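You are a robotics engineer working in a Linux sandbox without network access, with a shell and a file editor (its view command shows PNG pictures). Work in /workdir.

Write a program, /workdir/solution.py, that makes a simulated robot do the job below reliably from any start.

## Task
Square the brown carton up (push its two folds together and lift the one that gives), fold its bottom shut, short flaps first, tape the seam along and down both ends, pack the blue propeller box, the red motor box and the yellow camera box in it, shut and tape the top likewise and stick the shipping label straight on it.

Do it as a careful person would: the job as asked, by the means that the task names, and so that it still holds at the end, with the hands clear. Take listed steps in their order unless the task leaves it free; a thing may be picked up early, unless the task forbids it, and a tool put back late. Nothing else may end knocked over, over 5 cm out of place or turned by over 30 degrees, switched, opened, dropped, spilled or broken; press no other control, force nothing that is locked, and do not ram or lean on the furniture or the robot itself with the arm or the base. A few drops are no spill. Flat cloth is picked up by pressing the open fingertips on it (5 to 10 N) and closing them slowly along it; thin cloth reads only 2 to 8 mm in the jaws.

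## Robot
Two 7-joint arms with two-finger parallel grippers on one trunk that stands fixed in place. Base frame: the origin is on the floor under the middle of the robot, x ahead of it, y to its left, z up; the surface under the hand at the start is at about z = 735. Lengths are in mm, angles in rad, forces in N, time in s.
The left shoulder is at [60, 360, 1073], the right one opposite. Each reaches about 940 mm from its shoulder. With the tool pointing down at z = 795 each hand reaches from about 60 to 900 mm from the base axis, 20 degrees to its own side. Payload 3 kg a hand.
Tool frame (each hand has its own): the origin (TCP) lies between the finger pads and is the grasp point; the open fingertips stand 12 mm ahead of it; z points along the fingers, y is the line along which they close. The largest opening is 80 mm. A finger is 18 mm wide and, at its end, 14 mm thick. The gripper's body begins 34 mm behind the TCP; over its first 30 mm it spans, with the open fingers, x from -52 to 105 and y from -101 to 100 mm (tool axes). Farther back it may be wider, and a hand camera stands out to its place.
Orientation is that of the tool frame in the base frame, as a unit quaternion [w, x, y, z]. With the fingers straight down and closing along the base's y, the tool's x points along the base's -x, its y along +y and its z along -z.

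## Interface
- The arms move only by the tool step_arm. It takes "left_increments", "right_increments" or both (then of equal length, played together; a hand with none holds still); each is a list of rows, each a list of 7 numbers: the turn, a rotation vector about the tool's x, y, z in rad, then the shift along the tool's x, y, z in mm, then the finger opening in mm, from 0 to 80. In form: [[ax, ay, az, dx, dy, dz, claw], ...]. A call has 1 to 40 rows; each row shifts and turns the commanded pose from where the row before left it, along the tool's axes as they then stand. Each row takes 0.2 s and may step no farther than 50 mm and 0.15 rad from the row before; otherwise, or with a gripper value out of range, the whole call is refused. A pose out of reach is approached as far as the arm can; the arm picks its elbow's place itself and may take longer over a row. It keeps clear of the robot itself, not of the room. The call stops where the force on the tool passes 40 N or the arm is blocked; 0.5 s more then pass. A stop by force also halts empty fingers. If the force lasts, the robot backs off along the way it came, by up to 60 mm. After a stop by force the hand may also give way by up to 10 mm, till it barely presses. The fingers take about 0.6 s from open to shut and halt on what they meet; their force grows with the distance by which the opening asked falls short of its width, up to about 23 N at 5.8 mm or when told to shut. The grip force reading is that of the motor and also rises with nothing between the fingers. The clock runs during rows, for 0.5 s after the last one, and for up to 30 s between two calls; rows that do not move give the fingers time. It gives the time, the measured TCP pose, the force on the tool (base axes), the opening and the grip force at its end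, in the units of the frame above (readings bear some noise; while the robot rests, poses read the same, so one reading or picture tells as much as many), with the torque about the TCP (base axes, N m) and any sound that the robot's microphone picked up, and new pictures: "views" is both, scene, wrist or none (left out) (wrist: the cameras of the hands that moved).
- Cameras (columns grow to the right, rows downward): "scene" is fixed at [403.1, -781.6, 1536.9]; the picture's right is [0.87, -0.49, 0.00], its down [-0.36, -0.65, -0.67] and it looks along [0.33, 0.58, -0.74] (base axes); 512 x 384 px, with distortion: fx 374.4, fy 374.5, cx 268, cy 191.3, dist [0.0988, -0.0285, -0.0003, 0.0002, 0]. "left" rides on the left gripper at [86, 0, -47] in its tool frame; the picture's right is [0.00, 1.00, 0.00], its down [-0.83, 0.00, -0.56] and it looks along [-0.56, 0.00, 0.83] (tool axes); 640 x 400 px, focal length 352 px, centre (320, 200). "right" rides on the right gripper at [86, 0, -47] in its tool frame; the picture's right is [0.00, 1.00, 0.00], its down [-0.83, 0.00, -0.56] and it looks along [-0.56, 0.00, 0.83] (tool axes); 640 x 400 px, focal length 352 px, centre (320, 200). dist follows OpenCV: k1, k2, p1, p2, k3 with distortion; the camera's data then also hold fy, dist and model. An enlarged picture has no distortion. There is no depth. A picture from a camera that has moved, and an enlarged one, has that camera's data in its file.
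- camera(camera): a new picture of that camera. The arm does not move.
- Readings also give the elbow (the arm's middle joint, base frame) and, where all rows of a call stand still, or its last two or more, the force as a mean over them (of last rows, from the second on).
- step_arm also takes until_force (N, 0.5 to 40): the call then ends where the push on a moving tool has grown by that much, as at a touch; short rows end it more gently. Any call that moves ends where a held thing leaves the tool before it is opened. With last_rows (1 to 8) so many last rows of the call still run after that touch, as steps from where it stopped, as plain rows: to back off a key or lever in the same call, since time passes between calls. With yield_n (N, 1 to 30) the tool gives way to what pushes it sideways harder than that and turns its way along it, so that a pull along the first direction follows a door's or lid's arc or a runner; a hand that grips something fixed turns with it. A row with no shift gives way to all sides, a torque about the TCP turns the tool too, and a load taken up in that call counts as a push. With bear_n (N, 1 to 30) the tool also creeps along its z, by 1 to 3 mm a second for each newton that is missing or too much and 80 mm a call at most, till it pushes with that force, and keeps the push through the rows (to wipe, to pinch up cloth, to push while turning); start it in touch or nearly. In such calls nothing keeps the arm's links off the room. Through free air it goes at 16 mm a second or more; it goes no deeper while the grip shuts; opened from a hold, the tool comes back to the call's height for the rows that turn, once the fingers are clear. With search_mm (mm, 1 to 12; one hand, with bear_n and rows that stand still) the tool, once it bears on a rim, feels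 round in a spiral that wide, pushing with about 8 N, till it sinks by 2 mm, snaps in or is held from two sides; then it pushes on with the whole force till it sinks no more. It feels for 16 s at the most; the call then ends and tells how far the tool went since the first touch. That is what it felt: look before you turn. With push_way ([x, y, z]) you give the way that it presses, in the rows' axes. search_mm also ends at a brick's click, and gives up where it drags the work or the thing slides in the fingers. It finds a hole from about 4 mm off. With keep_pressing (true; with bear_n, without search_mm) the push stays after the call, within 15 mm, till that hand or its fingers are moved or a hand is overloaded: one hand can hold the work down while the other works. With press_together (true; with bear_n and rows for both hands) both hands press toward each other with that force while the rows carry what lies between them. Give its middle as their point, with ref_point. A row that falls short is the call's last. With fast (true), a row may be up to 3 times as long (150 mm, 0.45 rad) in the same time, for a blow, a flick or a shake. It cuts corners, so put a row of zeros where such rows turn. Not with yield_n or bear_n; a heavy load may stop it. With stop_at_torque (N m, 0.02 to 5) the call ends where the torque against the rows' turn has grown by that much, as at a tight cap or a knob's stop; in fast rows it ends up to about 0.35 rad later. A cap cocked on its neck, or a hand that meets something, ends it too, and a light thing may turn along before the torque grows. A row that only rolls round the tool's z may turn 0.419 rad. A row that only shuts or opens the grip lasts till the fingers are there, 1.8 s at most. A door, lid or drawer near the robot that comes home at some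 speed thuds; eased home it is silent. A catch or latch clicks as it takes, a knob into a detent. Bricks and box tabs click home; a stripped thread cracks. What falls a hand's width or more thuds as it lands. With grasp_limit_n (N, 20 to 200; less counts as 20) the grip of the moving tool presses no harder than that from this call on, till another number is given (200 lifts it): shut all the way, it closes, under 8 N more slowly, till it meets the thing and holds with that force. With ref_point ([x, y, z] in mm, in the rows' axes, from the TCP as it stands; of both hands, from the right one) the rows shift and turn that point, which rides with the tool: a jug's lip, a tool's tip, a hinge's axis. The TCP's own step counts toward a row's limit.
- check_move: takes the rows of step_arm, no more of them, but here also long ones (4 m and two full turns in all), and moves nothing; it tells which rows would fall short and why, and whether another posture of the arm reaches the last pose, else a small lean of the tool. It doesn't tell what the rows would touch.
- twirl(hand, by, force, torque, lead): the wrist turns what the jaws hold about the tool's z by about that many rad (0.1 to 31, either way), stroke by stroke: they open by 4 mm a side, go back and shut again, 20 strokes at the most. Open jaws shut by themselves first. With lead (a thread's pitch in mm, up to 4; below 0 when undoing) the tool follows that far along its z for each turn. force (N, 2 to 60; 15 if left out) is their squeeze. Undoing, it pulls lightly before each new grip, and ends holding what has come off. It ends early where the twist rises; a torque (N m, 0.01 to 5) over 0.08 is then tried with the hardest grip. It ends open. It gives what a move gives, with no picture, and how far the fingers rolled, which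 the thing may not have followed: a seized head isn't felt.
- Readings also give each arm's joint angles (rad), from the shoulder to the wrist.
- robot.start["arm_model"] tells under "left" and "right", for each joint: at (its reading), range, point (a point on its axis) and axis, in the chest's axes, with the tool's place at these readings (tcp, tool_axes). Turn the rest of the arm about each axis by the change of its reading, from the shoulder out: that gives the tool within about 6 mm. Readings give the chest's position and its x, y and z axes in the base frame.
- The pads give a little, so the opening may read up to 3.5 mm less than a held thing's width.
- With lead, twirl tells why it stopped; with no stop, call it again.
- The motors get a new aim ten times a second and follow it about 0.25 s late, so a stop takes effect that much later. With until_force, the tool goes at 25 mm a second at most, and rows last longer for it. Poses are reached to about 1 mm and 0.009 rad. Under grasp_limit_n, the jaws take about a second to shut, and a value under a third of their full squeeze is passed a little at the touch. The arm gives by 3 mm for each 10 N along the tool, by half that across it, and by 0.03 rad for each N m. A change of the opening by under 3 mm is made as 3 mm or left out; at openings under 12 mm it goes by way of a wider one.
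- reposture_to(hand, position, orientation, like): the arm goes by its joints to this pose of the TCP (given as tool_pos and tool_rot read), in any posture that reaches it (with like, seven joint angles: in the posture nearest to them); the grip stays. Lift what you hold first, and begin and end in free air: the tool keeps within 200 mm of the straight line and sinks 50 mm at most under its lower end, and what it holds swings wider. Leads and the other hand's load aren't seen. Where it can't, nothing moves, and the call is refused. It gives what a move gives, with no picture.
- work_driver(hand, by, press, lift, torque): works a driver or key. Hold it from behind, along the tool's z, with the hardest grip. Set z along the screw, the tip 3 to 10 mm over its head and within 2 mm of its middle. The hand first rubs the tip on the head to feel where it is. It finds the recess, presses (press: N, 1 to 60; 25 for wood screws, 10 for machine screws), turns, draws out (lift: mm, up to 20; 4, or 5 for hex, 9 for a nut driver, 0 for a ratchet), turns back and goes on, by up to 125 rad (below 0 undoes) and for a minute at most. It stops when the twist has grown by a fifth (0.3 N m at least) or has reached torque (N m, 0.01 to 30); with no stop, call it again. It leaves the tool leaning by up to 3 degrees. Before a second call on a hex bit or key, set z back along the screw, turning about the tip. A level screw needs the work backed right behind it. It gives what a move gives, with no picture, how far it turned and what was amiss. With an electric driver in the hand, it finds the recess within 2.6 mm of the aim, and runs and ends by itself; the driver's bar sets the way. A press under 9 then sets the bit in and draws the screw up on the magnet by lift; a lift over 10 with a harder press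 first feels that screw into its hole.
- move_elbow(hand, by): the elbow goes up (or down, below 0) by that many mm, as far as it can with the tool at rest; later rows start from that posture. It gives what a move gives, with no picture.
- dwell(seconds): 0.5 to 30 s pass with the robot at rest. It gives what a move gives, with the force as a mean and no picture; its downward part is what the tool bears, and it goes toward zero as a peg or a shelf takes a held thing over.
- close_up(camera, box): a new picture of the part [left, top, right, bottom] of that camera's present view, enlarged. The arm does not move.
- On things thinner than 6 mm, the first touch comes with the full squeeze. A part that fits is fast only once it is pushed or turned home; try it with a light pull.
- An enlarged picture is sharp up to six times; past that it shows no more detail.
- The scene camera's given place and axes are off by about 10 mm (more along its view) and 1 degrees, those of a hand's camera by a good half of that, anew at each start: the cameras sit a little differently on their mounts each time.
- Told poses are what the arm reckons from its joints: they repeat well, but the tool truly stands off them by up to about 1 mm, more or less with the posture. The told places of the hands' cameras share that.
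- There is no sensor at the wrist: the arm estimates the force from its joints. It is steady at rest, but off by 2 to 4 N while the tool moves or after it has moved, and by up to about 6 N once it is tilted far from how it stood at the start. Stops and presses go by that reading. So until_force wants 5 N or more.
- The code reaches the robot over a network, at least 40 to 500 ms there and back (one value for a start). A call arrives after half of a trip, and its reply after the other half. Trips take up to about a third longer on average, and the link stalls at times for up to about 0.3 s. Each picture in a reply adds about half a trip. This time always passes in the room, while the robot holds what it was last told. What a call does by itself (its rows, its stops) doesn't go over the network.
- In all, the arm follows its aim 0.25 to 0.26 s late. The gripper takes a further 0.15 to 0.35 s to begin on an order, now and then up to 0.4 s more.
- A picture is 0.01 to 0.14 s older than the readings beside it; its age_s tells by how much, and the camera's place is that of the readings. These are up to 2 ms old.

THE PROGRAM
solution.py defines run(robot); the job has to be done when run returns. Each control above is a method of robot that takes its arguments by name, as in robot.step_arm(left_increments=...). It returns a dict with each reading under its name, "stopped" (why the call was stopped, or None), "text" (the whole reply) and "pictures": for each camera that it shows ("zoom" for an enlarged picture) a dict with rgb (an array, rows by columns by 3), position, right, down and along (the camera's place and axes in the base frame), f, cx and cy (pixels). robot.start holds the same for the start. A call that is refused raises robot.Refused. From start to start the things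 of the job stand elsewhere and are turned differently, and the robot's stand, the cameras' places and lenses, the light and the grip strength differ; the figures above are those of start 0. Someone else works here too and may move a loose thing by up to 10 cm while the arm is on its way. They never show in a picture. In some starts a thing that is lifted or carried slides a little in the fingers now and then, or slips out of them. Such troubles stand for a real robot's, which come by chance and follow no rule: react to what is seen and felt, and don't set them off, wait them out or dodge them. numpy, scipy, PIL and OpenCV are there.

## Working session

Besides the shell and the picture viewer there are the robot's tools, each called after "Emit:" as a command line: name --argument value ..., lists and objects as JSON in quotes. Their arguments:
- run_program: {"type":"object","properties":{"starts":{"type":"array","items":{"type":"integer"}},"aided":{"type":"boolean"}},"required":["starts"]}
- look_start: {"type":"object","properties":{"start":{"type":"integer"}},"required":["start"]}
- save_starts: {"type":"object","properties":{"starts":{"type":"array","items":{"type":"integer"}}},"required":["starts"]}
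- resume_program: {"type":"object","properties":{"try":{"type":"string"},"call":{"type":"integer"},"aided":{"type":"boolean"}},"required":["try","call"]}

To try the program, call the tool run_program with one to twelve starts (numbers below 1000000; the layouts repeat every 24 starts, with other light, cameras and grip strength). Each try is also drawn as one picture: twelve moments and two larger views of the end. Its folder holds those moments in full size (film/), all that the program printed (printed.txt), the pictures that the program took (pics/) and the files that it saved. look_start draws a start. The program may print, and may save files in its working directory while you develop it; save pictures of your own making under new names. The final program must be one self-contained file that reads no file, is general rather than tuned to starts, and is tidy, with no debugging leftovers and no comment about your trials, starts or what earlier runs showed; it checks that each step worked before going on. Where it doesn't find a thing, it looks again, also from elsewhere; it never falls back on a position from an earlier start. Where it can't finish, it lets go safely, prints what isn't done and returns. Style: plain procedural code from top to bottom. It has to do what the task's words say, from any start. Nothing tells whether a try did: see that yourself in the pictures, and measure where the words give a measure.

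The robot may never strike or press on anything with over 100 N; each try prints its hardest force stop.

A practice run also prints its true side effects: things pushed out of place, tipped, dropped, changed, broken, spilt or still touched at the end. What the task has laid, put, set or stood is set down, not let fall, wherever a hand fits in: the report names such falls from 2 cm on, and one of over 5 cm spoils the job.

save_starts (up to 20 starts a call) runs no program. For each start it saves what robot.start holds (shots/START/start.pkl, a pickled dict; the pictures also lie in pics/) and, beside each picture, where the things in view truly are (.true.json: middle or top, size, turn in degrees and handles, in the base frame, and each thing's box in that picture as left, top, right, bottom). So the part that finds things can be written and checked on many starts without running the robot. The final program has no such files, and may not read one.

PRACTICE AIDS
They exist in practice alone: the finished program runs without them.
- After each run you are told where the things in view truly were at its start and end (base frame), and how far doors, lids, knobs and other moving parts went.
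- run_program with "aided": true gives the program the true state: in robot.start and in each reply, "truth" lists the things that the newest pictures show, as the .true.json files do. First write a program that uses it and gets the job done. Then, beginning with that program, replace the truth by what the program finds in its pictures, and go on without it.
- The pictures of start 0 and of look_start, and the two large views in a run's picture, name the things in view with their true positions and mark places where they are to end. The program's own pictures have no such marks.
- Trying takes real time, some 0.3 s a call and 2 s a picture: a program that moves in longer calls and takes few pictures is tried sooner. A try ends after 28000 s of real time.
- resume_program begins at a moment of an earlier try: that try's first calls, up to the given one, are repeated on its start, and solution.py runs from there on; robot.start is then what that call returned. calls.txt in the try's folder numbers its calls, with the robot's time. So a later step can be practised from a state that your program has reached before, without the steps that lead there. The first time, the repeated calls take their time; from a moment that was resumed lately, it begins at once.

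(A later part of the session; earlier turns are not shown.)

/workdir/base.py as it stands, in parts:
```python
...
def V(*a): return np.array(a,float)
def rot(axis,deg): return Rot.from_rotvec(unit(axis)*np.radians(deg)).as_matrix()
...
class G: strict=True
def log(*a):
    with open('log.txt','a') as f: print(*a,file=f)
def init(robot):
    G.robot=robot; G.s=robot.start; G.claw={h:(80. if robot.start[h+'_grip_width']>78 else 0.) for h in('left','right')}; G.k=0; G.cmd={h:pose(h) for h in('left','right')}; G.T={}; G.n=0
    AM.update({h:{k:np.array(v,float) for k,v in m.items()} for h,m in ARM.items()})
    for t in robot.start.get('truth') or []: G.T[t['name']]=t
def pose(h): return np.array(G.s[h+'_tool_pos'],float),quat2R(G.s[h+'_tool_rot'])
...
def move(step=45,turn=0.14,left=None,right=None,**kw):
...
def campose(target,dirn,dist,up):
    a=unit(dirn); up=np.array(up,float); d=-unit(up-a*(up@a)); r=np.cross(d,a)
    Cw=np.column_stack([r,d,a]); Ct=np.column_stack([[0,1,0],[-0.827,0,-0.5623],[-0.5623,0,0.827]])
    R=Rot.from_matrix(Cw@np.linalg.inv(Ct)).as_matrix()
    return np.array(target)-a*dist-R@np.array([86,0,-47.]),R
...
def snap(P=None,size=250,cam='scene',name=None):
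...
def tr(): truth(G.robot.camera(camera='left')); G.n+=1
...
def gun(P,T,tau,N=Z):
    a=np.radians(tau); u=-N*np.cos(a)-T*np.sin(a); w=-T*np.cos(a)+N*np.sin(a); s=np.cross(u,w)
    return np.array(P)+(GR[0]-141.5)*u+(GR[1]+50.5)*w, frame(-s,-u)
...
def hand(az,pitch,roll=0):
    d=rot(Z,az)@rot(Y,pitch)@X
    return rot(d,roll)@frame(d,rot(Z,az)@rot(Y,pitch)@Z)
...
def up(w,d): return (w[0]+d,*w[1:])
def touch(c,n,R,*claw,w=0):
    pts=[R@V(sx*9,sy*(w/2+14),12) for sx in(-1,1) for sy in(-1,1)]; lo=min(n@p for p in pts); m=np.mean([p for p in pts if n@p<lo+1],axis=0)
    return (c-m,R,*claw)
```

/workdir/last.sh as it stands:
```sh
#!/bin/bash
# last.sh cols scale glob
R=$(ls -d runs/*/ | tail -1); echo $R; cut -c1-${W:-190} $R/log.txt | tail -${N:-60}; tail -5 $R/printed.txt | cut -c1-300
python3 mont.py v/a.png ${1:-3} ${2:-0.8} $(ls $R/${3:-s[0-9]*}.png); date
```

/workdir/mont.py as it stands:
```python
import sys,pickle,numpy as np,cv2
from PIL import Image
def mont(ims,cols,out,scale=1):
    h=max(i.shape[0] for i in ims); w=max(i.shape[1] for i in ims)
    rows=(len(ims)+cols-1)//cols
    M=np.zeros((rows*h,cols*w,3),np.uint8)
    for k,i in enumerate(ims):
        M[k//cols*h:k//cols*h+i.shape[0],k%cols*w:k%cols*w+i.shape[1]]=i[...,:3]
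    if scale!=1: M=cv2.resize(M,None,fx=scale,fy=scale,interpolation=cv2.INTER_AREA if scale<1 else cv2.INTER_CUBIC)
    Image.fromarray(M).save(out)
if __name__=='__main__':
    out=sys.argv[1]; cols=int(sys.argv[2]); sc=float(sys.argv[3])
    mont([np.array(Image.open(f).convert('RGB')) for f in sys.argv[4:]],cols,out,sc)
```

Emit:
resume_program --try "runs/026_start8" --call 194 --aided true

```text
start 8: the program ran to its end; ended at 209 s after 18 calls; force stops 0; side effects: order carton back bottom is still touched; order carton front bottom is still touched; order gun is still touched; picture: runs/027_start8/film.png
truly, at the start (base frame, mm): brown carton middle [705.0, -70.0, 737.0], turned -90.0 degrees; blue propeller box middle [747.0, 333.0, 750.0], turned 92.0 degrees; brown carton inside top [660.0, -70.0, 823.0], turned -90.0 degrees; red motor box middle [651.0, 280.0, 752.0], turned -178.0 degrees; yellow camera box middle [554.0, 326.0, 752.0], turned -17.0 degrees; shipping label middle [805.0, 185.0, 810.0], turned -90.0 degrees; brown carton back bottom flap middle [611.0, -240.0, 747.0], turned to 0.0 degrees (shut 90.0, open 0.0); brown carton back wall middle [705.0, -240.0, 747.0], turned to 178.0 degrees (shut 90.0, open 0.0); brown carton front bottom flap middle [611.0, -70.0, 737.0], turned to 0.0 degrees (shut 90.0, open 0.0); brown carton left bottom flap middle [615.0, -35.0, 744.0], turned to 0.0 degrees (shut 90.0, open 0.0); brown carton left wall middle [705.0, -35.0, 744.0], turned to 2.0 degrees (shut 90.0, open 0.0); brown carton back top flap middle [799.0, -240.0, 747.0], turned to 0.0 degrees (shut 90.0, open 0.0); brown carton front top flap middle [799.0, -70.0, 737.0], turned to 0.0 degrees (shut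 90.0, open 0.0); brown carton left top flap middle [795.0, -35.0, 744.0], turned to 0.0 degrees (shut 90.0, open 0.0); red tape gun middle [719.0, -488.0, 764.0], turned 5.0 degrees
truly, at the end (base frame, mm): brown carton middle [625.0, -181.0, 871.0], turned -16.0 degrees; blue propeller box middle [747.0, 333.0, 750.0], turned 92.0 degrees; brown carton inside top [650.0, -98.0, 916.0], turned -16.0 degrees; red motor box middle [651.0, 280.0, 752.0], turned -178.0 degrees; yellow camera box middle [554.0, 326.0, 752.0], turned -17.0 degrees; shipping label middle [805.0, 185.0, 810.0], turned -90.0 degrees; brown carton left bottom flap middle [577.0, -78.0, 917.0], turned to 91.2 degrees (shut 90.0, open 0.0); red tape gun middle [718.0, -120.0, 1084.0], turned -17.0 degrees; brown carton left wall middle [536.0, -64.0, 871.0], turned to 87.7 degrees (shut 90.0, open 0.0); brown carton front bottom flap middle [637.0, -140.0, 922.0], turned to 90.3 degrees (shut 90.0, open 0.0); brown carton back bottom flap middle [668.0, -58.0, 922.0], turned to 90.4 degrees (shut 90.0, open 0.0); brown carton back wall middle [680.0, -17.0, 871.0], turned to 92.3 degrees (shut 90.0, open 0.0); brown carton left top flap middle [536.0, -64.0, 781.0], turned to 0.0 degrees (shut 90.0, open 0.0); brown carton right bottom flap middle [729.0, -120.0, 915.0], turned to 94.4 degrees (shut 90.0, open 0.0); brown carton back top flap middle [680.0, -17.0, 778.0], turned to 0.8 degrees (shut 90.0, open 0.0); brown carton right wall middle [770.0, -133.0, 871.0], turned to 87.7 degrees (shut 90.0, open 0.0)
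truly, parts that move: brown carton back bottom flap turns from 90 (shut) to 0 (open) degrees: 0 at the start, -3 to 90.4 on the way, 90.4 at the end; brown carton back wall turns from 90 (shut) to 0 (open) degrees: 178 at the start, 92.3 to 178 on the way, 92.3 at the end; brown carton front bottom flap turns from 90 (shut) to 0 (open) degrees: 0 at the start, 0 to 90.3 on the way, 90.3 at the end; brown carton left bottom flap turns from 90 (shut) to 0 (open) degrees: 0 at the start, 0 to 91.2 on the way, 91.2 at the end; brown carton left wall turns from 90 (shut) to 0 (open) degrees: 2 at the start, 2 to 87.7 on the way, 87.7 at the end; brown carton back top flap turns from 90 (shut) to 0 (open) degrees: 0 at the start, 0 to 2.1 on the way, 0.8 at the end; brown carton front top flap turns from 90 (shut) to 0 (open) degrees: 0 at the start, -0.7 to 1.1 on the way, 1 at the end; brown carton left top flap turns from 90 (shut) to 0 (open) degrees: 0 at the start, 0 to 0 on the way, 0 at the end
```

```bash
cd /workdir; ./last.sh 3 0.8
```

```text
runs/027_start8/
#1 r (845,-161,1042) e (0,-1,1) F (1,0,-3) g22 
      tq [0.11, 0.16, 0.51] LF [-1.1, 1.1, 14.9]
#2 r (841,-160,1042) e (0,0,1) F (3,0,-3) g22 
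      tq [-0.02, -0.16, 0.48] LF [-1.2, 1.0, 14.8]
#3 r (837,-159,1042) e (1,-2,2) F (6,-3,-4) g22 
      tq [-0.07, -0.63, 0.48] LF [-1.5, 1.1, 15.1]
#4 r (834,-157,1042) e (2,-2,2) F (7,-3,-3) g22 
      tq [-0.16, -0.93, 0.37] LF [-1.1, 1.1, 14.5]
    T (625,-181,871,-16,90) bbF=90 fbF=90 lbF=91 lW=88 rbF=94
#6 r (835,-158,1057) e (1,-2,1) F (5,-1,-6) g22 
      tq [-0.01, -0.79, 0.18] LF [-1.1, 1.1, 14.7]
   said ['heard: rip']
#7 r (835,-158,1077) e (1,-2,1) F (5,-2,-6) g22 
      tq [-0.19, -0.75, 0.08] LF [-1.6, 1.3, 15.2]
   said ['heard: rip']
#8 r (835,-158,1097) e (1,-2,1) F (4,-2,-4) g22 
      tq [-0.03, -0.62, 0.19] LF [-1.4, 1.0, 15.0]
   said ['heard: rip']
#9 r (822,-154,1105) e (0,0,2) F (3,-1,-1) g22 
      tq [0.05, -0.04, 0.44] LF [-0.2, 0.4, 13.6]
   said ['heard: rip']
#10 r (805,-149,1110) e (0,-1,1) F (5,0,-2) g22 
      tq [0.01, -0.47, 0.5] LF [-0.9, 0.4, 14.5]
#11 r (787,-143,1113) e (1,-1,3) F (6,-2,0) g22 
      tq [0.07, -0.54, 0.48] LF [-0.8, 0.4, 14.2]
   snap s01
    T (625,-181,871,-16,90) bbF=90 fbF=90 lbF=91 lW=88 rbF=94
#13 r (752,-133,1114) e (-1,2,6) F (2,0,6) g22 
      tq [-0.07, 0.07, 0.38] LF [-0.1, 0.1, 14.2]
#14 r (724,-124,1114) e (-1,1,6) F (4,-1,8) g22 
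      tq [0.1, 0.03, 0.54] LF [-0.3, 0.0, 14.5]
   said ['heard: rip']
#15 r (695,-115,1114) e (-1,1,6) F (3,-1,9) g22 
      tq [0.06, 0.02, 0.56] LF [-0.1, 0.0, 14.0]
   said ['heard: rip']
   snap s02
    T (625,-181,871,-16,90) bbF=90 fbF=90 lbF=91 lW=88 rbF=94
   snap s03
    T (625,-181,871,-16,90) bbF=90 fbF=90 lbF=91 lW=88 rbF=94
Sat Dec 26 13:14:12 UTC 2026
```

View /workdir/v/a.png

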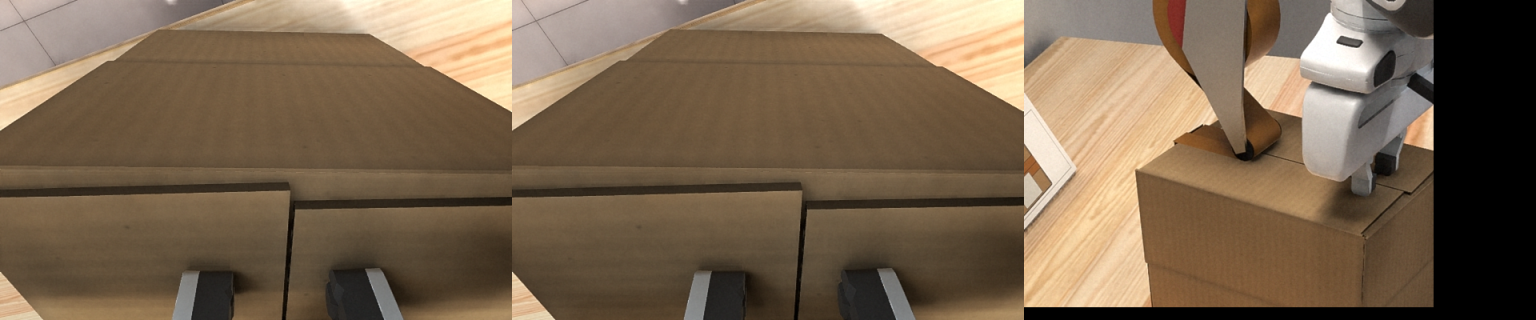

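```bash
cd /workdir
cat base.py > solution.py; cat >> solution.py <<'EOF'
def run(robot):
    init(robot); G.claw={'left':30,'right':0}
    C=V(652,-102,923.75); AZ=163; T=rot(Z,AZ)@X; L=np.cross(T,Z)
    E=C-T*123.3; G.cmd['right']=gun(E+T*80+Z*6,T,10); C=V(653,-99,923.75); E=C+T*123.3
    def g(P,tau,**kw): move(right=[gun(P,T,tau)],step=8,**kw); log('      tq',G.s['right_torque'],[l for l in G.s['text'].split('\n') if 'heard' in l])
    p,R=pose('left'); move(left=[(p+Z*30,R),(p+Z*60+L*250,R)]); tr()
    move(left=[campose(E-Z*30,-T*.7-L*.6-Z*.45,300,Z)]); snap(cam='left')
    for d,tau in((-110,25),(-60,40),(-20,50),(0,55)): g(E+T*d+Z*6,tau); tr()
    for a in(30,60,90): g(E+(6+a/30)*(T*np.sin(np.radians(a))+Z*np.cos(np.radians(a))),58)
    snap(cam='left')
    for z in(20,40,60): g(E+T*8-Z*z,58); tr()
    snap(cam='left')
    for tau in(48,40,32,24): g(E+T*(8+max(0,40-tau)*.4)-Z*60,tau); tr()
    snap(cam='left')
    g(E+T*25-Z*75,24); snap(cam='left'); g(E+T*50-Z*80,24); snap(cam='left')
EOF
```

```text
(no output)
```

Emit:
resume_program --try "runs/027_start8" --call 212 --aided true

```text
start 8: the program ran to its end; ended at 246 s after 36 calls; force stops 0; side effects: order gun is still touched; picture: runs/028_start8/film.png
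truly, at the start (base frame, mm): brown carton middle [705.0, -70.0, 737.0], turned -90.0 degrees; blue propeller box middle [747.0, 333.0, 750.0], turned 92.0 degrees; brown carton inside top [660.0, -70.0, 823.0], turned -90.0 degrees; red motor box middle [651.0, 280.0, 752.0], turned -178.0 degrees; yellow camera box middle [554.0, 326.0, 752.0], turned -17.0 degrees; shipping label middle [805.0, 185.0, 810.0], turned -90.0 degrees; brown carton back bottom flap middle [611.0, -240.0, 747.0], turned to 0.0 degrees (shut 90.0, open 0.0); brown carton back wall middle [705.0, -240.0, 747.0], turned to 178.0 degrees (shut 90.0, open 0.0); brown carton front bottom flap middle [611.0, -70.0, 737.0], turned to 0.0 degrees (shut 90.0, open 0.0); brown carton left bottom flap middle [615.0, -35.0, 744.0], turned to 0.0 degrees (shut 90.0, open 0.0); brown carton left wall middle [705.0, -35.0, 744.0], turned to 2.0 degrees (shut 90.0, open 0.0); brown carton back top flap middle [799.0, -240.0, 747.0], turned to 0.0 degrees (shut 90.0, open 0.0); brown carton front top flap middle [799.0, -70.0, 737.0], turned to 0.0 degrees (shut 90.0, open 0.0); brown carton left top flap middle [795.0, -35.0, 744.0], turned to 0.0 degrees (shut 90.0, open 0.0); red tape gun middle [719.0, -488.0, 764.0], turned 5.0 degrees
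truly, at the end (base frame, mm): blue propeller box middle [747.0, 333.0, 750.0], turned 92.0 degrees; brown carton inside top [666.0, -104.0, 916.0], turned -15.0 degrees; red motor box middle [651.0, 280.0, 752.0], turned -178.0 degrees; yellow camera box middle [554.0, 326.0, 752.0], turned -17.0 degrees; shipping label middle [805.0, 185.0, 810.0], turned -90.0 degrees; red tape gun middle [476.0, -43.0, 995.0], turned -18.0 degrees; brown carton left bottom flap middle [593.0, -85.0, 917.0], turned to 91.2 degrees (shut 90.0, open 0.0); brown carton left wall middle [552.0, -72.0, 871.0], turned to 87.7 degrees (shut 90.0, open 0.0); brown carton front bottom flap middle [654.0, -146.0, 922.0], turned to 90.3 degrees (shut 90.0, open 0.0); brown carton back bottom flap middle [684.0, -64.0, 922.0], turned to 90.3 degrees (shut 90.0, open 0.0); brown carton left top flap middle [552.0, -72.0, 782.0], turned to 0.0 degrees (shut 90.0, open 0.0); brown carton back wall middle [695.0, -22.0, 871.0], turned to 92.3 degrees (shut 90.0, open 0.0); brown carton right bottom flap middle [745.0, -124.0, 915.0], turned to 94.4 degrees (shut 90.0, open 0.0); brown carton back top flap middle [695.0, -23.0, 778.0], turned to 0.9 degrees (shut 90.0, open 0.0); brown carton right wall middle [787.0, -137.0, 871.0], turned to 87.7 degrees (shut 90.0, open 0.0); brown carton right top flap middle [787.0, -137.0, 782.0], turned to -0.0 degrees (shut 90.0, open 0.0)
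truly, parts that move: brown carton back bottom flap turns from 90 (shut) to 0 (open) degrees: 0 at the start, 0 to 90.4 on the way, 90.3 at the end; brown carton back wall turns from 90 (shut) to 0 (open) degrees: 178 at the start, 92.3 to 178 on the way, 92.3 at the end; brown carton front bottom flap turns from 90 (shut) to 0 (open) degrees: 0 at the start, 0 to 90.3 on the way, 90.3 at the end; brown carton left bottom flap turns from 90 (shut) to 0 (open) degrees: 0 at the start, 0 to 91.2 on the way, 91.2 at the end; brown carton left wall turns from 90 (shut) to 0 (open) degrees: 2 at the start, 2 to 87.7 on the way, 87.7 at the end; brown carton back top flap turns from 90 (shut) to 0 (open) degrees: 0 at the start, 0 to 0.9 on the way, 0.9 at the end; brown carton front top flap turns from 90 (shut) to 0 (open) degrees: 0 at the start, 0 to 0 on the way, 0 at the end; brown carton left top flap turns from 90 (shut) to 0 (open) degrees: 0 at the start, 0 to 0 on the way, 0 at the end
```

```bash
cd /workdir; N=70 ./last.sh 3 0.7
```

```text
runs/028_start8/
#1 l (646,162,996) e (0,0,-7) F (1,-1,-1) g30 
    T  bbF=90 fbF=90 lbF=91 lW=88 rbF=94
#3 l (422,115,947) e (-1,1,-7) F (1,-3,-4) g30 
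   snap s01
    T (625,-181,871,-16,90) bbF=90 fbF=90 lbF=91 lW=88 rbF=94
#5 r (596,-82,1108) e (0,0,5) F (2,-1,7) g22 
      tq [-0.13, -0.28, 0.28] ['heard: rip, rip']
    T (625,-181,871,-16,90) bbF=90 fbF=90 lbF=91 lW=88 rbF=94
#7 r (505,-54,1090) e (0,0,4) F (2,0,5) g22 
      tq [-0.26, -0.43, 0.45] ['heard: rip, rip']
    T (625,-181,871,-16,90) bbF=90 fbF=90 lbF=91 lW=88 rbF=94
#9 r (442,-34,1072) e (-1,1,3) F (1,0,4) g22 
      tq [-0.05, -0.53, 0.49] ['heard: rip']
    T (625,-181,871,-16,90) bbF=90 fbF=90 lbF=91 lW=88 rbF=94
#11 r (411,-25,1061) e (0,0,3) F (2,0,4) g22 
      tq [-0.23, -0.49, 0.5] ['heard: rip']
    T (625,-181,872,-16,90) bbF=90 fbF=90 lbF=91 lW=88 rbF=94
#13 r (402,-22,1054) e (0,1,2) F (0,1,-4) g22 
      tq [0.16, 0.4, 0.38] []
#14 r (398,-21,1052) e (-1,0,2) F (0,1,-3) g22 
      tq [0.05, 0.5, 0.38] []
#15 r (396,-21,1048) e (0,0,2) F (0,1,-2) g22 
      tq [-0.02, 0.51, 0.39] []
   snap s02
    T (628,-182,871,-16,90) bbF=90 fbF=90 lbF=91 lW=88 rbF=94
#17 r (397,-21,1028) e (-1,0,2) F (0,0,-3) g22 
      tq [0.03, 0.44, 0.42] []
    T  bbF=90 fbF=90 lbF=91 lW=88 rbF=94
#19 r (397,-21,1008) e (-1,0,2) F (0,0,-2) g22 
      tq [-0.11, 0.52, 0.39] []
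    T  bbF=90 fbF=90 lbF=91 lW=88 rbF=94
#21 r (397,-21,988) e (-1,0,2) F (0,0,-2) g22 
      tq [-0.04, 0.52, 0.42] []
    T  bbF=90 fbF=90 lbF=91 lW=88 rbF=94
   snap s03
    T  bbF=90 fbF=90 lbF=91 lW=88 rbF=94
#24 r (420,-28,1010) e (-1,-1,2) F (-2,1,-4) g22 
      tq [0.18, 0.5, 0.19] []
    T  bbF=90 fbF=90 lbF=91 lW=88 rbF=94
#26 r (440,-34,1024) e (-1,0,2) F (-1,0,-3) g22 
      tq [0.08, 0.52, 0.16] []
    T  bbF=90 fbF=90 lbF=91 lW=88 rbF=94
#28 r (460,-40,1035) e (0,0,2) F (-2,1,-4) g22 
      tq [0.09, 0.28, 0.28] []
    T  bbF=90 fbF=90 lbF=91 lW=88 rbF=94
#30 r (480,-46,1043) e (0,0,2) F (-1,1,-5) g22 
      tq [0.12, 0.35, 0.31] []
    T  bbF=90 fbF=90 lbF=91 lW=88 rbF=94
   snap s04
    T  bbF=90 fbF=90 lbF=91 lW=88 rbF=94
#33 r (470,-43,1028) e (-1,0,2) F (2,0,-2) g22 
      tq [-0.11, 0.41, 0.52] []
   snap s05
    T  bbF=90 fbF=90 lbF=91 lW=88 rbF=94
#35 r (446,-36,1023) e (-1,0,2) F (2,-2,-3) g22 
      tq [0.0, 0.4, 0.59] ['heard: snap']
   snap s06
    T  bbF=90 fbF=90 lbF=91 lW=88 rbF=94
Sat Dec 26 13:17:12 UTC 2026
```

View /workdir/v/a.png

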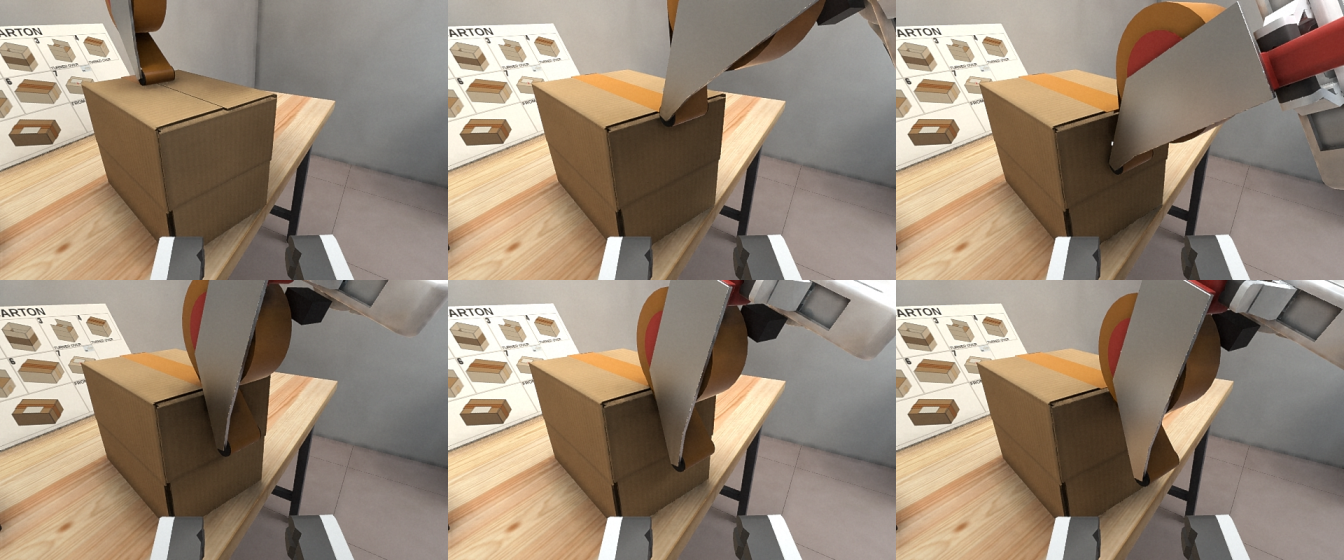

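```bash
cd /workdir; cat >> base.py <<'EOF'
def heard(): return ' '.join(l for l in G.s['text'].split('\n') if 'heard' in l)
EOF
cat base.py > solution.py; cat >> solution.py <<'EOF'
def run(robot):
    init(robot); G.claw={'left':0,'right':0}
    AZ=163; T=rot(Z,AZ)@X; L=np.cross(T,Z)
    C=V(653,-99,923.75); E=C+T*123.3; G.cmd['right']=gun(E+Z*6,T,55)
    def g(P,tau,**kw): move(right=[gun(P,T,tau)],step=8,**kw); log('      tq',G.s['right_torque'],heard())
    w=touch(C-T*10+L*50,Z,hand(AZ+100,50),0)
    p,R=pose('left'); move(left=[(p+Z*80+L*60,R),up(w,L*100+Z*80),up(w,Z*15)]); move(left=[up(w,-Z*10)],step=5); log(G.s['left_joint angles'])
    for a in(30,60,90): g(E+5*(T*np.sin(np.radians(a))+Z*np.cos(np.radians(a))),58)
    for z in(20,40,60): g(E+T*5-Z*z,58)
    tr()
    for tau in(48,40,34,28,22): g(E+T*(5+max(0,40-tau)*.4)-Z*60,tau)
    snap([540,-60,880],120)
    g(E+T*16-Z*70,22); g(E+T*25-Z*75,22); g(E+T*50-Z*80,22); g(E+T*80-Z*40,22); snap([540,-60,880],120)
    move(left=[up(w,Z*15),up(w,L*100+Z*80)],right=[gun(E+T*80+Z*60,T,22),gun(E-L*250+Z*100,T,40)]); snap([600,-80,880],150)
    move(left=[campose(E-Z*30,-T*.8-L*.4-Z*.45,300,Z)]); snap(cam='left')
EOF
```

```text
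(no output)
```

Emit:
resume_program --try "runs/028_start8" --call 224 --aided true

```text
start 8: the program ran to its end; ended at 259 s after 27 calls; force stops 0; side effects: order gun is still touched; picture: runs/029_start8/film.png
truly, at the start (base frame, mm): brown carton middle [705.0, -70.0, 737.0], turned -90.0 degrees; blue propeller box middle [747.0, 333.0, 750.0], turned 92.0 degrees; brown carton inside top [660.0, -70.0, 823.0], turned -90.0 degrees; red motor box middle [651.0, 280.0, 752.0], turned -178.0 degrees; yellow camera box middle [554.0, 326.0, 752.0], turned -17.0 degrees; shipping label middle [805.0, 185.0, 810.0], turned -90.0 degrees; brown carton back bottom flap middle [611.0, -240.0, 747.0], turned to 0.0 degrees (shut 90.0, open 0.0); brown carton back wall middle [705.0, -240.0, 747.0], turned to 178.0 degrees (shut 90.0, open 0.0); brown carton front bottom flap middle [611.0, -70.0, 737.0], turned to 0.0 degrees (shut 90.0, open 0.0); brown carton left bottom flap middle [615.0, -35.0, 744.0], turned to 0.0 degrees (shut 90.0, open 0.0); brown carton left wall middle [705.0, -35.0, 744.0], turned to 2.0 degrees (shut 90.0, open 0.0); brown carton back top flap middle [799.0, -240.0, 747.0], turned to 0.0 degrees (shut 90.0, open 0.0); brown carton front top flap middle [799.0, -70.0, 737.0], turned to 0.0 degrees (shut 90.0, open 0.0); brown carton left top flap middle [795.0, -35.0, 744.0], turned to 0.0 degrees (shut 90.0, open 0.0); red tape gun middle [719.0, -488.0, 764.0], turned 5.0 degrees
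truly, at the end (base frame, mm): brown carton middle [628.0, -182.0, 871.0], turned -15.0 degrees; blue propeller box middle [747.0, 333.0, 750.0], turned 92.0 degrees; brown carton inside top [651.0, -98.0, 916.0], turned -15.0 degrees; red motor box middle [651.0, 280.0, 752.0], turned -178.0 degrees; yellow camera box middle [554.0, 326.0, 752.0], turned -17.0 degrees; shipping label middle [805.0, 185.0, 810.0], turned -90.0 degrees; red tape gun middle [411.0, -286.0, 1168.0], turned -21.0 degrees; brown carton left wall middle [536.0, -66.0, 871.0], turned to 87.8 degrees (shut 90.0, open 0.0); brown carton left bottom flap middle [578.0, -79.0, 917.0], turned to 91.1 degrees (shut 90.0, open 0.0); brown carton left top flap middle [536.0, -66.0, 782.0], turned to 0.0 degrees (shut 90.0, open 0.0); brown carton back bottom flap middle [668.0, -58.0, 922.0], turned to 90.4 degrees (shut 90.0, open 0.0); brown carton back wall middle [680.0, -16.0, 871.0], turned to 92.2 degrees (shut 90.0, open 0.0); brown carton front bottom flap middle [639.0, -140.0, 922.0], turned to 90.3 degrees (shut 90.0, open 0.0); brown carton back top flap middle [680.0, -17.0, 778.0], turned to 0.7 degrees (shut 90.0, open 0.0)
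truly, parts that move: brown carton back bottom flap turns from 90 (shut) to 0 (open) degrees: 0 at the start, 0 to 90.4 on the way, 90.4 at the end; brown carton back wall turns from 90 (shut) to 0 (open) degrees: 178 at the start, 92.2 to 178 on the way, 92.2 at the end; brown carton front bottom flap turns from 90 (shut) to 0 (open) degrees: 0 at the start, 0 to 90.3 on the way, 90.3 at the end; brown carton left bottom flap turns from 90 (shut) to 0 (open) degrees: 0 at the start, 0 to 91.2 on the way, 91.1 at the end; brown carton left wall turns from 90 (shut) to 0 (open) degrees: 2 at the start, 2 to 87.8 on the way, 87.8 at the end; brown carton back top flap turns from 90 (shut) to 0 (open) degrees: 0 at the start, 0 to 0.9 on the way, 0.7 at the end; brown carton front top flap turns from 90 (shut) to 0 (open) degrees: 0 at the start, 0 to 0 on the way, 0 at the end; brown carton left top flap turns from 90 (shut) to 0 (open) degrees: 0 at the start, 0 to 0 on the way, 0 at the end
```

```bash
cd /workdir; N=70 ./last.sh 2 0.9
```

```text
runs/029_start8/
#1 l (677,-53,954) e (-1,-1,0) F (0,1,-1) g0 
#2 l (677,-53,929) e (-1,-1,10) F (-6,1,15) g0 
[0.124, 0.707, 0.457, 1.585, 0.569, 0.74, 1.491]
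#3 r (402,-22,1053) e (-1,1,4) F (0,0,7) g22 
      tq [-0.5, -0.48, 0.49] 
#4 r (401,-22,1051) e (-2,1,4) F (-2,2,8) g22 
      tq [-0.48, -0.24, 0.58] 
#5 r (400,-22,1048) e (-3,2,3) F (-6,2,7) g22 
      tq [-0.35, 0.3, 0.24] 
#6 r (400,-22,1028) e (-2,0,1) F (-3,2,-3) g22 
      tq [0.08, 0.96, 0.27] heard: rip
#7 r (400,-22,1008) e (-2,0,1) F (-4,2,-2) g22 
      tq [0.1, 0.89, 0.33] 
#8 r (400,-22,988) e (-2,0,1) F (-3,1,-1) g22 
      tq [0.05, 0.84, 0.21] 
    T  bbF=90 fbF=90 lbF=91 lW=88 rbF=94
#10 r (423,-29,1010) e (-1,0,1) F (-4,2,-5) g22 
      tq [0.39, 0.73, 0.31] 
#11 r (443,-35,1024) e (-2,1,1) F (-5,3,-6) g22 
      tq [0.59, 0.88, 0.29] heard: snap
#12 r (458,-39,1033) e (-3,1,3) F (-11,4,1) g22 
      tq [0.24, 1.16, 0.03] 
#13 r (473,-44,1040) e (-5,3,5) F (-16,4,8) g22 
      tq [0.17, 1.33, 0.03] 
#14 r (488,-49,1045) e (-5,4,8) F (-17,5,16) g22 
      tq [0.21, 1.37, 0.14] 
   snap s01
    T  bbF=90 fbF=90 lbF=91 lW=88 rbF=94
#17 r (484,-47,1035) e (-6,6,11) F (-18,7,24) g23 
      tq [0.05, 1.2, 0.48] 
#18 r (476,-45,1030) e (-6,5,9) F (-16,6,18) g22 
      tq [0.18, 0.91, 0.49] 
#19 r (452,-38,1025) e (-1,0,1) F (2,0,-4) g22 
      tq [0.03, 0.33, 0.6] 
#20 r (423,-29,1065) e (-1,0,1) F (0,0,-4) g22 
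      tq [0.2, 0.25, 0.47] 
   snap s02
    T  bbF=90 fbF=90 lbF=91 lW=88 rbF=94
#23 l (707,42,1019) e (0,-1,0) F (-2,-2,-1) g0 
#23 r (375,-275,1184) e (-1,0,3) F (0,2,-4) g22 
   snap s03
    T (628,-182,871,-15,90) bbF=90 fbF=90 lbF=91 lW=88 rbF=94
#26 l (383,82,949) e (-1,1,0) F (0,-2,-1) g0 
   snap s04
    T (628,-182,871,-15,90) bbF=90 fbF=90 lbF=91 lW=88
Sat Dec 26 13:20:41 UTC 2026
```

View /workdir/v/a.png

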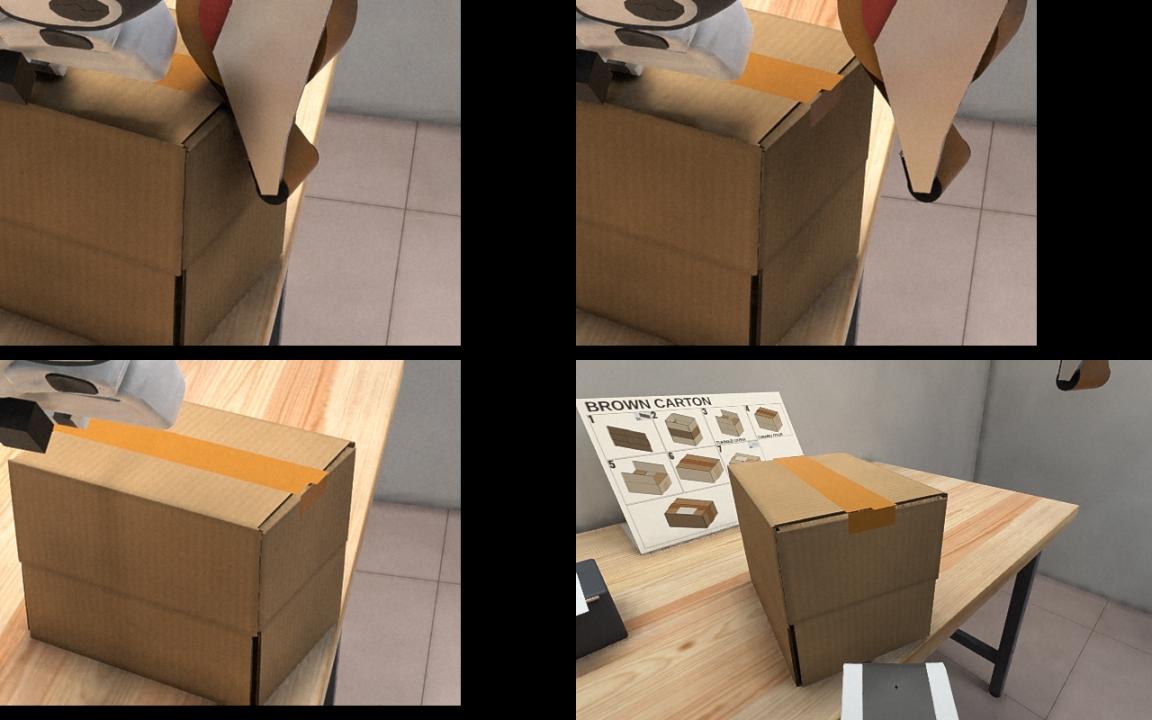

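```bash
cd /workdir
cat base.py > solution.py; cat >> solution.py <<'EOF'
def run(robot):
    init(robot); G.claw={'left':0,'right':0}
    AZ=163; T=rot(Z,AZ)@X; L=np.cross(T,Z)
    C=V(653,-99,923.75); E=C+T*123.3; G.cmd['right']=gun(E+Z*6,T,55)
    def g(P,tau,**kw): move(right=[gun(P,T,tau)],step=8,**kw); log('      tq',G.s['right_torque'],heard())
    w=touch(C-T*10+L*50,Z,hand(AZ+100,50),0); G.cmd['left']=up(w,-Z*10)[:2]
    move(left=[up(w,-Z*14)],step=5)
    move(right=[gun(E+Z*6+T*6,T,65),gun(E+T*6,T,68),gun(E-Z*10,T,68)],step=5); log(heard())
    for z in(20,35,50,65,80): g(E-Z*z,68)
    tr()
    for tau in(58,50,46,42): g(E+T*3-Z*80,tau)
    g(E+T*30-Z*80,46); g(E+T*80-Z*40,46); snap([540,-60,880],120)
    move(left=[up(w,Z*15),up(w,L*100+Z*80)],right=[gun(E+T*80+Z*60,T,40),gun(E-L*250+Z*100,T,40)]); snap([600,-80,880],150)
    move(left=[campose(E-Z*30,-T*.8-L*.4-Z*.45,300,Z)]); snap(cam='left')
EOF
```

```text
(no output)
```

Emit:
resume_program --try "runs/029_start8" --call 226 --aided true

```text
start 8: the program ran to its end; ended at 246 s after 11 calls; force stops 1, the hardest at 43 N; side effects: order carton back bottom is still touched; order gun is still touched; picture: runs/030_start8/film.png
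truly, at the start (base frame, mm): brown carton middle [705.0, -70.0, 737.0], turned -90.0 degrees; blue propeller box middle [747.0, 333.0, 750.0], turned 92.0 degrees; brown carton inside top [660.0, -70.0, 823.0], turned -90.0 degrees; red motor box middle [651.0, 280.0, 752.0], turned -178.0 degrees; yellow camera box middle [554.0, 326.0, 752.0], turned -17.0 degrees; shipping label middle [805.0, 185.0, 810.0], turned -90.0 degrees; brown carton back bottom flap middle [611.0, -240.0, 747.0], turned to 0.0 degrees (shut 90.0, open 0.0); brown carton back wall middle [705.0, -240.0, 747.0], turned to 178.0 degrees (shut 90.0, open 0.0); brown carton front bottom flap middle [611.0, -70.0, 737.0], turned to 0.0 degrees (shut 90.0, open 0.0); brown carton left bottom flap middle [615.0, -35.0, 744.0], turned to 0.0 degrees (shut 90.0, open 0.0); brown carton left wall middle [705.0, -35.0, 744.0], turned to 2.0 degrees (shut 90.0, open 0.0); brown carton back top flap middle [799.0, -240.0, 747.0], turned to 0.0 degrees (shut 90.0, open 0.0); brown carton front top flap middle [799.0, -70.0, 737.0], turned to 0.0 degrees (shut 90.0, open 0.0); brown carton left top flap middle [795.0, -35.0, 744.0], turned to 0.0 degrees (shut 90.0, open 0.0); red tape gun middle [719.0, -488.0, 764.0], turned 5.0 degrees
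truly, at the end (base frame, mm): blue propeller box middle [747.0, 333.0, 750.0], turned 92.0 degrees; brown carton inside top [693.0, -101.0, 916.0], turned -10.0 degrees; red motor box middle [651.0, 280.0, 752.0], turned -178.0 degrees; yellow camera box middle [554.0, 326.0, 752.0], turned -17.0 degrees; shipping label middle [805.0, 185.0, 810.0], turned -90.0 degrees; brown carton back bottom flap middle [704.0, -58.0, 922.0], turned to 90.5 degrees (shut 90.0, open 0.0); red tape gun middle [437.0, -32.0, 977.0], turned -17.0 degrees; brown carton left bottom flap middle [617.0, -88.0, 916.0], turned to 92.4 degrees (shut 90.0, open 0.0); brown carton back wall middle [711.0, -16.0, 871.0], turned to 91.0 degrees (shut 90.0, open 0.0); brown carton front bottom flap middle [686.0, -144.0, 922.0], turned to 90.3 degrees (shut 90.0, open 0.0); brown carton left wall middle [575.0, -80.0, 871.0], turned to 89.0 degrees (shut 90.0, open 0.0); brown carton back top flap middle [711.0, -17.0, 778.0], turned to 1.3 degrees (shut 90.0, open 0.0); brown carton left top flap middle [575.0, -80.0, 782.0], turned to 0.0 degrees (shut 90.0, open 0.0); brown carton right top flap middle [815.0, -122.0, 782.0], turned to -0.0 degrees (shut 90.0, open 0.0); label feeder middle [831.0, 185.0, 772.0], turned -90.0 degrees; leaflet middle [1109.0, -150.0, 868.0], turned -90.0 degrees
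truly, parts that move: brown carton back bottom flap turns from 90 (shut) to 0 (open) degrees: 0 at the start, 0 to 90.5 on the way, 90.5 at the end; brown carton back wall turns from 90 (shut) to 0 (open) degrees: 178 at the start, 91 to 178 on the way, 91 at the end; brown carton front bottom flap turns from 90 (shut) to 0 (open) degrees: 0 at the start, 0 to 90.3 on the way, 90.3 at the end; brown carton left bottom flap turns from 90 (shut) to 0 (open) degrees: 0 at the start, 0 to 92.4 on the way, 92.4 at the end; brown carton left wall turns from 90 (shut) to 0 (open) degrees: 2 at the start, 2 to 89 on the way, 89 at the end; brown carton back top flap turns from 90 (shut) to 0 (open) degrees: 0 at the start, -1.3 to 1.6 on the way, 1.3 at the end; brown carton front top flap turns from 90 (shut) to 0 (open) degrees: 0 at the start, 0 to 0 on the way, 0 at the end; brown carton left top flap turns from 90 (shut) to 0 (open) degrees: 0 at the start, 0 to 0 on the way, 0 at the end
```

```bash
cd /workdir; N=70 ./last.sh 3 0.8
```

```text
runs/030_start8/
#1 l (677,-53,925) e (-1,-1,14) F (-8,2,22) g0 
#2 r (386,-17,1013) e (-7,4,7) F (-21,4,18) g22 

#3 r (386,-17,1003) e (-9,6,8) F (-24,8,19) g23 
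      tq [-0.36, -0.67, 0.5] 
#4 r (386,-17,988) e (-8,5,7) F (-21,7,16) g25 
      tq [-0.48, -0.89, 0.31] 
#5 r (386,-17,973) e (-8,5,6) F (-21,8,14) g27 
      tq [-0.61, -1.19, 0.41] 
#6 r (386,-17,958) e (-8,4,9) F (-25,6,21) g27 
      tq [-1.14, -2.57, -0.16] 
#7 r (386,-17,943) e (-9,3,9) F (-27,3,22) g29 
      tq [-1.33, -3.22, -0.8] 
    T  bbF=90 fbF=90 lbF=92 lW=89
#9 r (402,-22,968) e (-8,3,10) F (-26,1,23) g30 
      tq [-1.04, -3.03, -0.77] 
#10 r (420,-28,986) e (-24,8,-8) F (-1,0,-4) g22 stopped in row 2 (right hand):  passed its limit 
   snap s01
    T  bbF=90 fbF=90 lbF=92 lW=89
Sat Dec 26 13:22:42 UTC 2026
```

View /workdir/v/a.png

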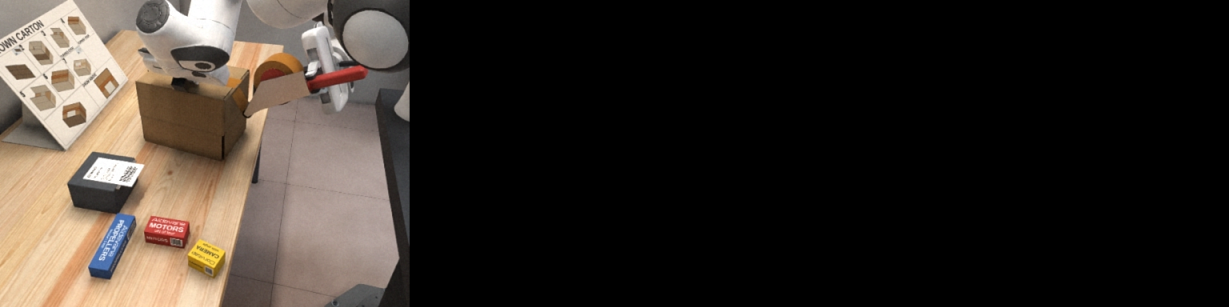

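```bash
cd /workdir
cat base.py > solution.py; cat >> solution.py <<'EOF'
def run(robot):
    init(robot); G.claw={'left':0,'right':0}
    AZ=163; T=rot(Z,AZ)@X; L=np.cross(T,Z)
    C=V(653,-99,923.75); E=C+T*123.3; G.cmd['right']=gun(E+Z*6,T,55)
    def g(P,tau,**kw): move(right=[gun(P,T,tau)],step=8,**kw); log('      tq',G.s['right_torque'],heard())
    w=touch(C-T*10+L*50,Z,hand(AZ+100,50),0); G.cmd['left']=up(w,-Z*10)[:2]
    move(left=[up(w,-Z*14)],step=5)
    move(right=[gun(E+Z*6+T*10,T,60),gun(E+T*14,T,60),gun(E+T*14-Z*10,T,60)],step=5); log(heard()); f0=V(*G.s['right_contact_force'])@T
    d=14
    for z in(10,10,10,10,25,40,55,70,82):
        f=V(*G.s['right_contact_force'])@T-f0; d-=np.clip((8-f)*.7,-4,4); log('d',round(d,1),'f',round(f,1)); g(E+T*d-Z*z,60)
    tr()
    for tau in(50,46,43,40,37):
        g(E+T*(d+3)-Z*82,tau)
        if 'snap' in heard(): break
    g(E+T*30-Z*80,46); g(E+T*80-Z*40,46); snap([540,-60,880],120)
    move(left=[up(w,Z*15),up(w,L*100+Z*80)],right=[gun(E+T*80+Z*60,T,40),gun(E-L*250+Z*100,T,40)]); snap([600,-80,880],150)
    move(left=[campose(E-Z*30,-T*.8-L*.4-Z*.45,300,Z)]); snap(cam='left')
EOF
```

```text
(no output)
```

Emit:
resume_program --try "runs/029_start8" --call 226 --aided true

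```text
start 8: the program ran to its end; ended at 261 s after 26 calls; force stops 0; side effects: order gun is still touched; picture: runs/031_start8/film.png
truly, at the start (base frame, mm): brown carton middle [705.0, -70.0, 737.0], turned -90.0 degrees; blue propeller box middle [747.0, 333.0, 750.0], turned 92.0 degrees; brown carton inside top [660.0, -70.0, 823.0], turned -90.0 degrees; red motor box middle [651.0, 280.0, 752.0], turned -178.0 degrees; yellow camera box middle [554.0, 326.0, 752.0], turned -17.0 degrees; shipping label middle [805.0, 185.0, 810.0], turned -90.0 degrees; brown carton back bottom flap middle [611.0, -240.0, 747.0], turned to 0.0 degrees (shut 90.0, open 0.0); brown carton back wall middle [705.0, -240.0, 747.0], turned to 178.0 degrees (shut 90.0, open 0.0); brown carton front bottom flap middle [611.0, -70.0, 737.0], turned to 0.0 degrees (shut 90.0, open 0.0); brown carton left bottom flap middle [615.0, -35.0, 744.0], turned to 0.0 degrees (shut 90.0, open 0.0); brown carton left wall middle [705.0, -35.0, 744.0], turned to 2.0 degrees (shut 90.0, open 0.0); brown carton back top flap middle [799.0, -240.0, 747.0], turned to 0.0 degrees (shut 90.0, open 0.0); brown carton front top flap middle [799.0, -70.0, 737.0], turned to 0.0 degrees (shut 90.0, open 0.0); brown carton left top flap middle [795.0, -35.0, 744.0], turned to 0.0 degrees (shut 90.0, open 0.0); red tape gun middle [719.0, -488.0, 764.0], turned 5.0 degrees
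truly, at the end (base frame, mm): brown carton middle [631.0, -183.0, 871.0], turned -15.0 degrees; blue propeller box middle [747.0, 333.0, 750.0], turned 92.0 degrees; brown carton inside top [653.0, -99.0, 916.0], turned -15.0 degrees; red motor box middle [651.0, 280.0, 752.0], turned -178.0 degrees; yellow camera box middle [554.0, 326.0, 752.0], turned -17.0 degrees; shipping label middle [805.0, 185.0, 810.0], turned -90.0 degrees; red tape gun middle [413.0, -285.0, 1167.0], turned -17.0 degrees; brown carton left wall middle [539.0, -68.0, 871.0], turned to 87.8 degrees (shut 90.0, open 0.0); brown carton left bottom flap middle [580.0, -81.0, 917.0], turned to 91.1 degrees (shut 90.0, open 0.0); brown carton left top flap middle [539.0, -68.0, 782.0], turned to 0.0 degrees (shut 90.0, open 0.0); brown carton back bottom flap middle [671.0, -58.0, 922.0], turned to 90.4 degrees (shut 90.0, open 0.0); brown carton back wall middle [682.0, -16.0, 871.0], turned to 92.2 degrees (shut 90.0, open 0.0); brown carton front bottom flap middle [642.0, -141.0, 922.0], turned to 90.2 degrees (shut 90.0, open 0.0); brown carton back top flap middle [681.0, -17.0, 778.0], turned to 1.3 degrees (shut 90.0, open 0.0)
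truly, parts that move: brown carton back bottom flap turns from 90 (shut) to 0 (open) degrees: 0 at the start, 0 to 90.4 on the way, 90.4 at the end; brown carton back wall turns from 90 (shut) to 0 (open) degrees: 178 at the start, 92.2 to 178 on the way, 92.2 at the end; brown carton front bottom flap turns from 90 (shut) to 0 (open) degrees: 0 at the start, 0 to 90.3 on the way, 90.2 at the end; brown carton left bottom flap turns from 90 (shut) to 0 (open) degrees: 0 at the start, 0 to 91.2 on the way, 91.1 at the end; brown carton left wall turns from 90 (shut) to 0 (open) degrees: 2 at the start, 2 to 87.8 on the way, 87.8 at the end; brown carton back top flap turns from 90 (shut) to 0 (open) degrees: 0 at the start, 0 to 2.6 on the way, 1.3 at the end; brown carton front top flap turns from 90 (shut) to 0 (open) degrees: 0 at the start, 0 to 0 on the way, 0 at the end; brown carton left top flap turns from 90 (shut) to 0 (open) degrees: 0 at the start, 0 to 0 on the way, 0 at the end
```

```bash
cd /workdir; N=70 ./last.sh 3 0.8
```

```text
runs/031_start8/
#1 l (677,-53,925) e (-1,-1,14) F (-8,2,22) g0 
#2 r (387,-18,1034) e (-1,0,2) F (-2,0,-2) g22 

d 10.0 f 0.0
#3 r (391,-19,1034) e (-1,0,1) F (-3,2,-2) g22 
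      tq [0.12, 0.91, 0.32] 
d 6.0 f 1.9
#4 r (395,-20,1034) e (-2,1,1) F (-7,2,-3) g22 
      tq [0.36, 1.19, 0.15] heard: rip
d 4.5 f 5.8
#5 r (397,-21,1034) e (-3,0,1) F (-8,2,-2) g22 
      tq [0.32, 1.28, 0.16] 
d 3.8 f 7.0
#6 r (397,-21,1034) e (-3,1,1) F (-9,2,-2) g22 
      tq [0.34, 1.32, 0.07] 
d 3.6 f 7.7
#7 r (397,-21,1019) e (-2,1,1) F (-6,2,-3) g22 
      tq [0.18, 1.2, 0.4] heard: rip
d 1.0 f 4.4
#8 r (400,-22,1004) e (-3,1,1) F (-8,3,-1) g22 
      tq [0.22, 1.26, 0.28] heard: rip
d 0.4 f 7.1
#9 r (400,-22,989) e (-3,1,1) F (-8,3,-2) g22 
      tq [0.31, 1.32, 0.38] 
d -0.7 f 6.4
#10 r (401,-22,974) e (-3,1,1) F (-8,3,-1) g22 
      tq [0.21, 1.45, 0.3] 
d -1.7 f 6.6
#11 r (402,-22,962) e (-4,1,1) F (-8,2,-2) g22 
      tq [0.29, 1.44, 0.27] 
    T  bbF=90 fbF=90 lbF=91 lW=88 rbF=94
#13 r (422,-28,984) e (-1,0,2) F (-5,2,-4) g22 
      tq [0.35, 1.03, 0.16] 
#14 r (431,-31,992) e (-5,1,2) F (-13,3,-1) g22 
      tq [0.23, 0.93, 0.1] 
#15 r (439,-34,997) e (-7,3,3) F (-18,6,3) g22 
      tq [0.29, 0.98, 0.14] 
#16 r (447,-36,1002) e (-8,4,4) F (-24,6,7) g22 
      tq [0.32, 1.23, 0.03] 
#17 r (455,-38,1007) e (-9,4,5) F (-26,6,11) g22 
      tq [0.34, 1.24, 0.22] 
#18 r (404,-23,994) e (0,0,2) F (1,0,-4) g22 
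      tq [0.17, 0.4, 0.53] 
#19 r (356,-8,1034) e (0,0,1) F (2,0,-5) g22 
      tq [0.24, 0.4, 0.44] 
   snap s01
    T (635,-183,871,-15,90) bbF=90 btF=2 fbF=90 lbF=91 lW=88 rbF=94
#22 l (707,42,1019) e (0,-1,0) F (-2,0,-2) g0 
#22 r (375,-275,1184) e (0,0,2) F (0,2,-3) g22 
   snap s02
    T (631,-183,871,-15,90) bbF=90 fbF=90 lbF=91 lW=88 rbF=94
#25 l (383,82,949) e (-1,1,0) F (0,-2,-3) g0 
   snap s03
    T (631,-183,871,-15,90) bbF=90 fbF=90 lbF=91 lW=88
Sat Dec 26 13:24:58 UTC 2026
```

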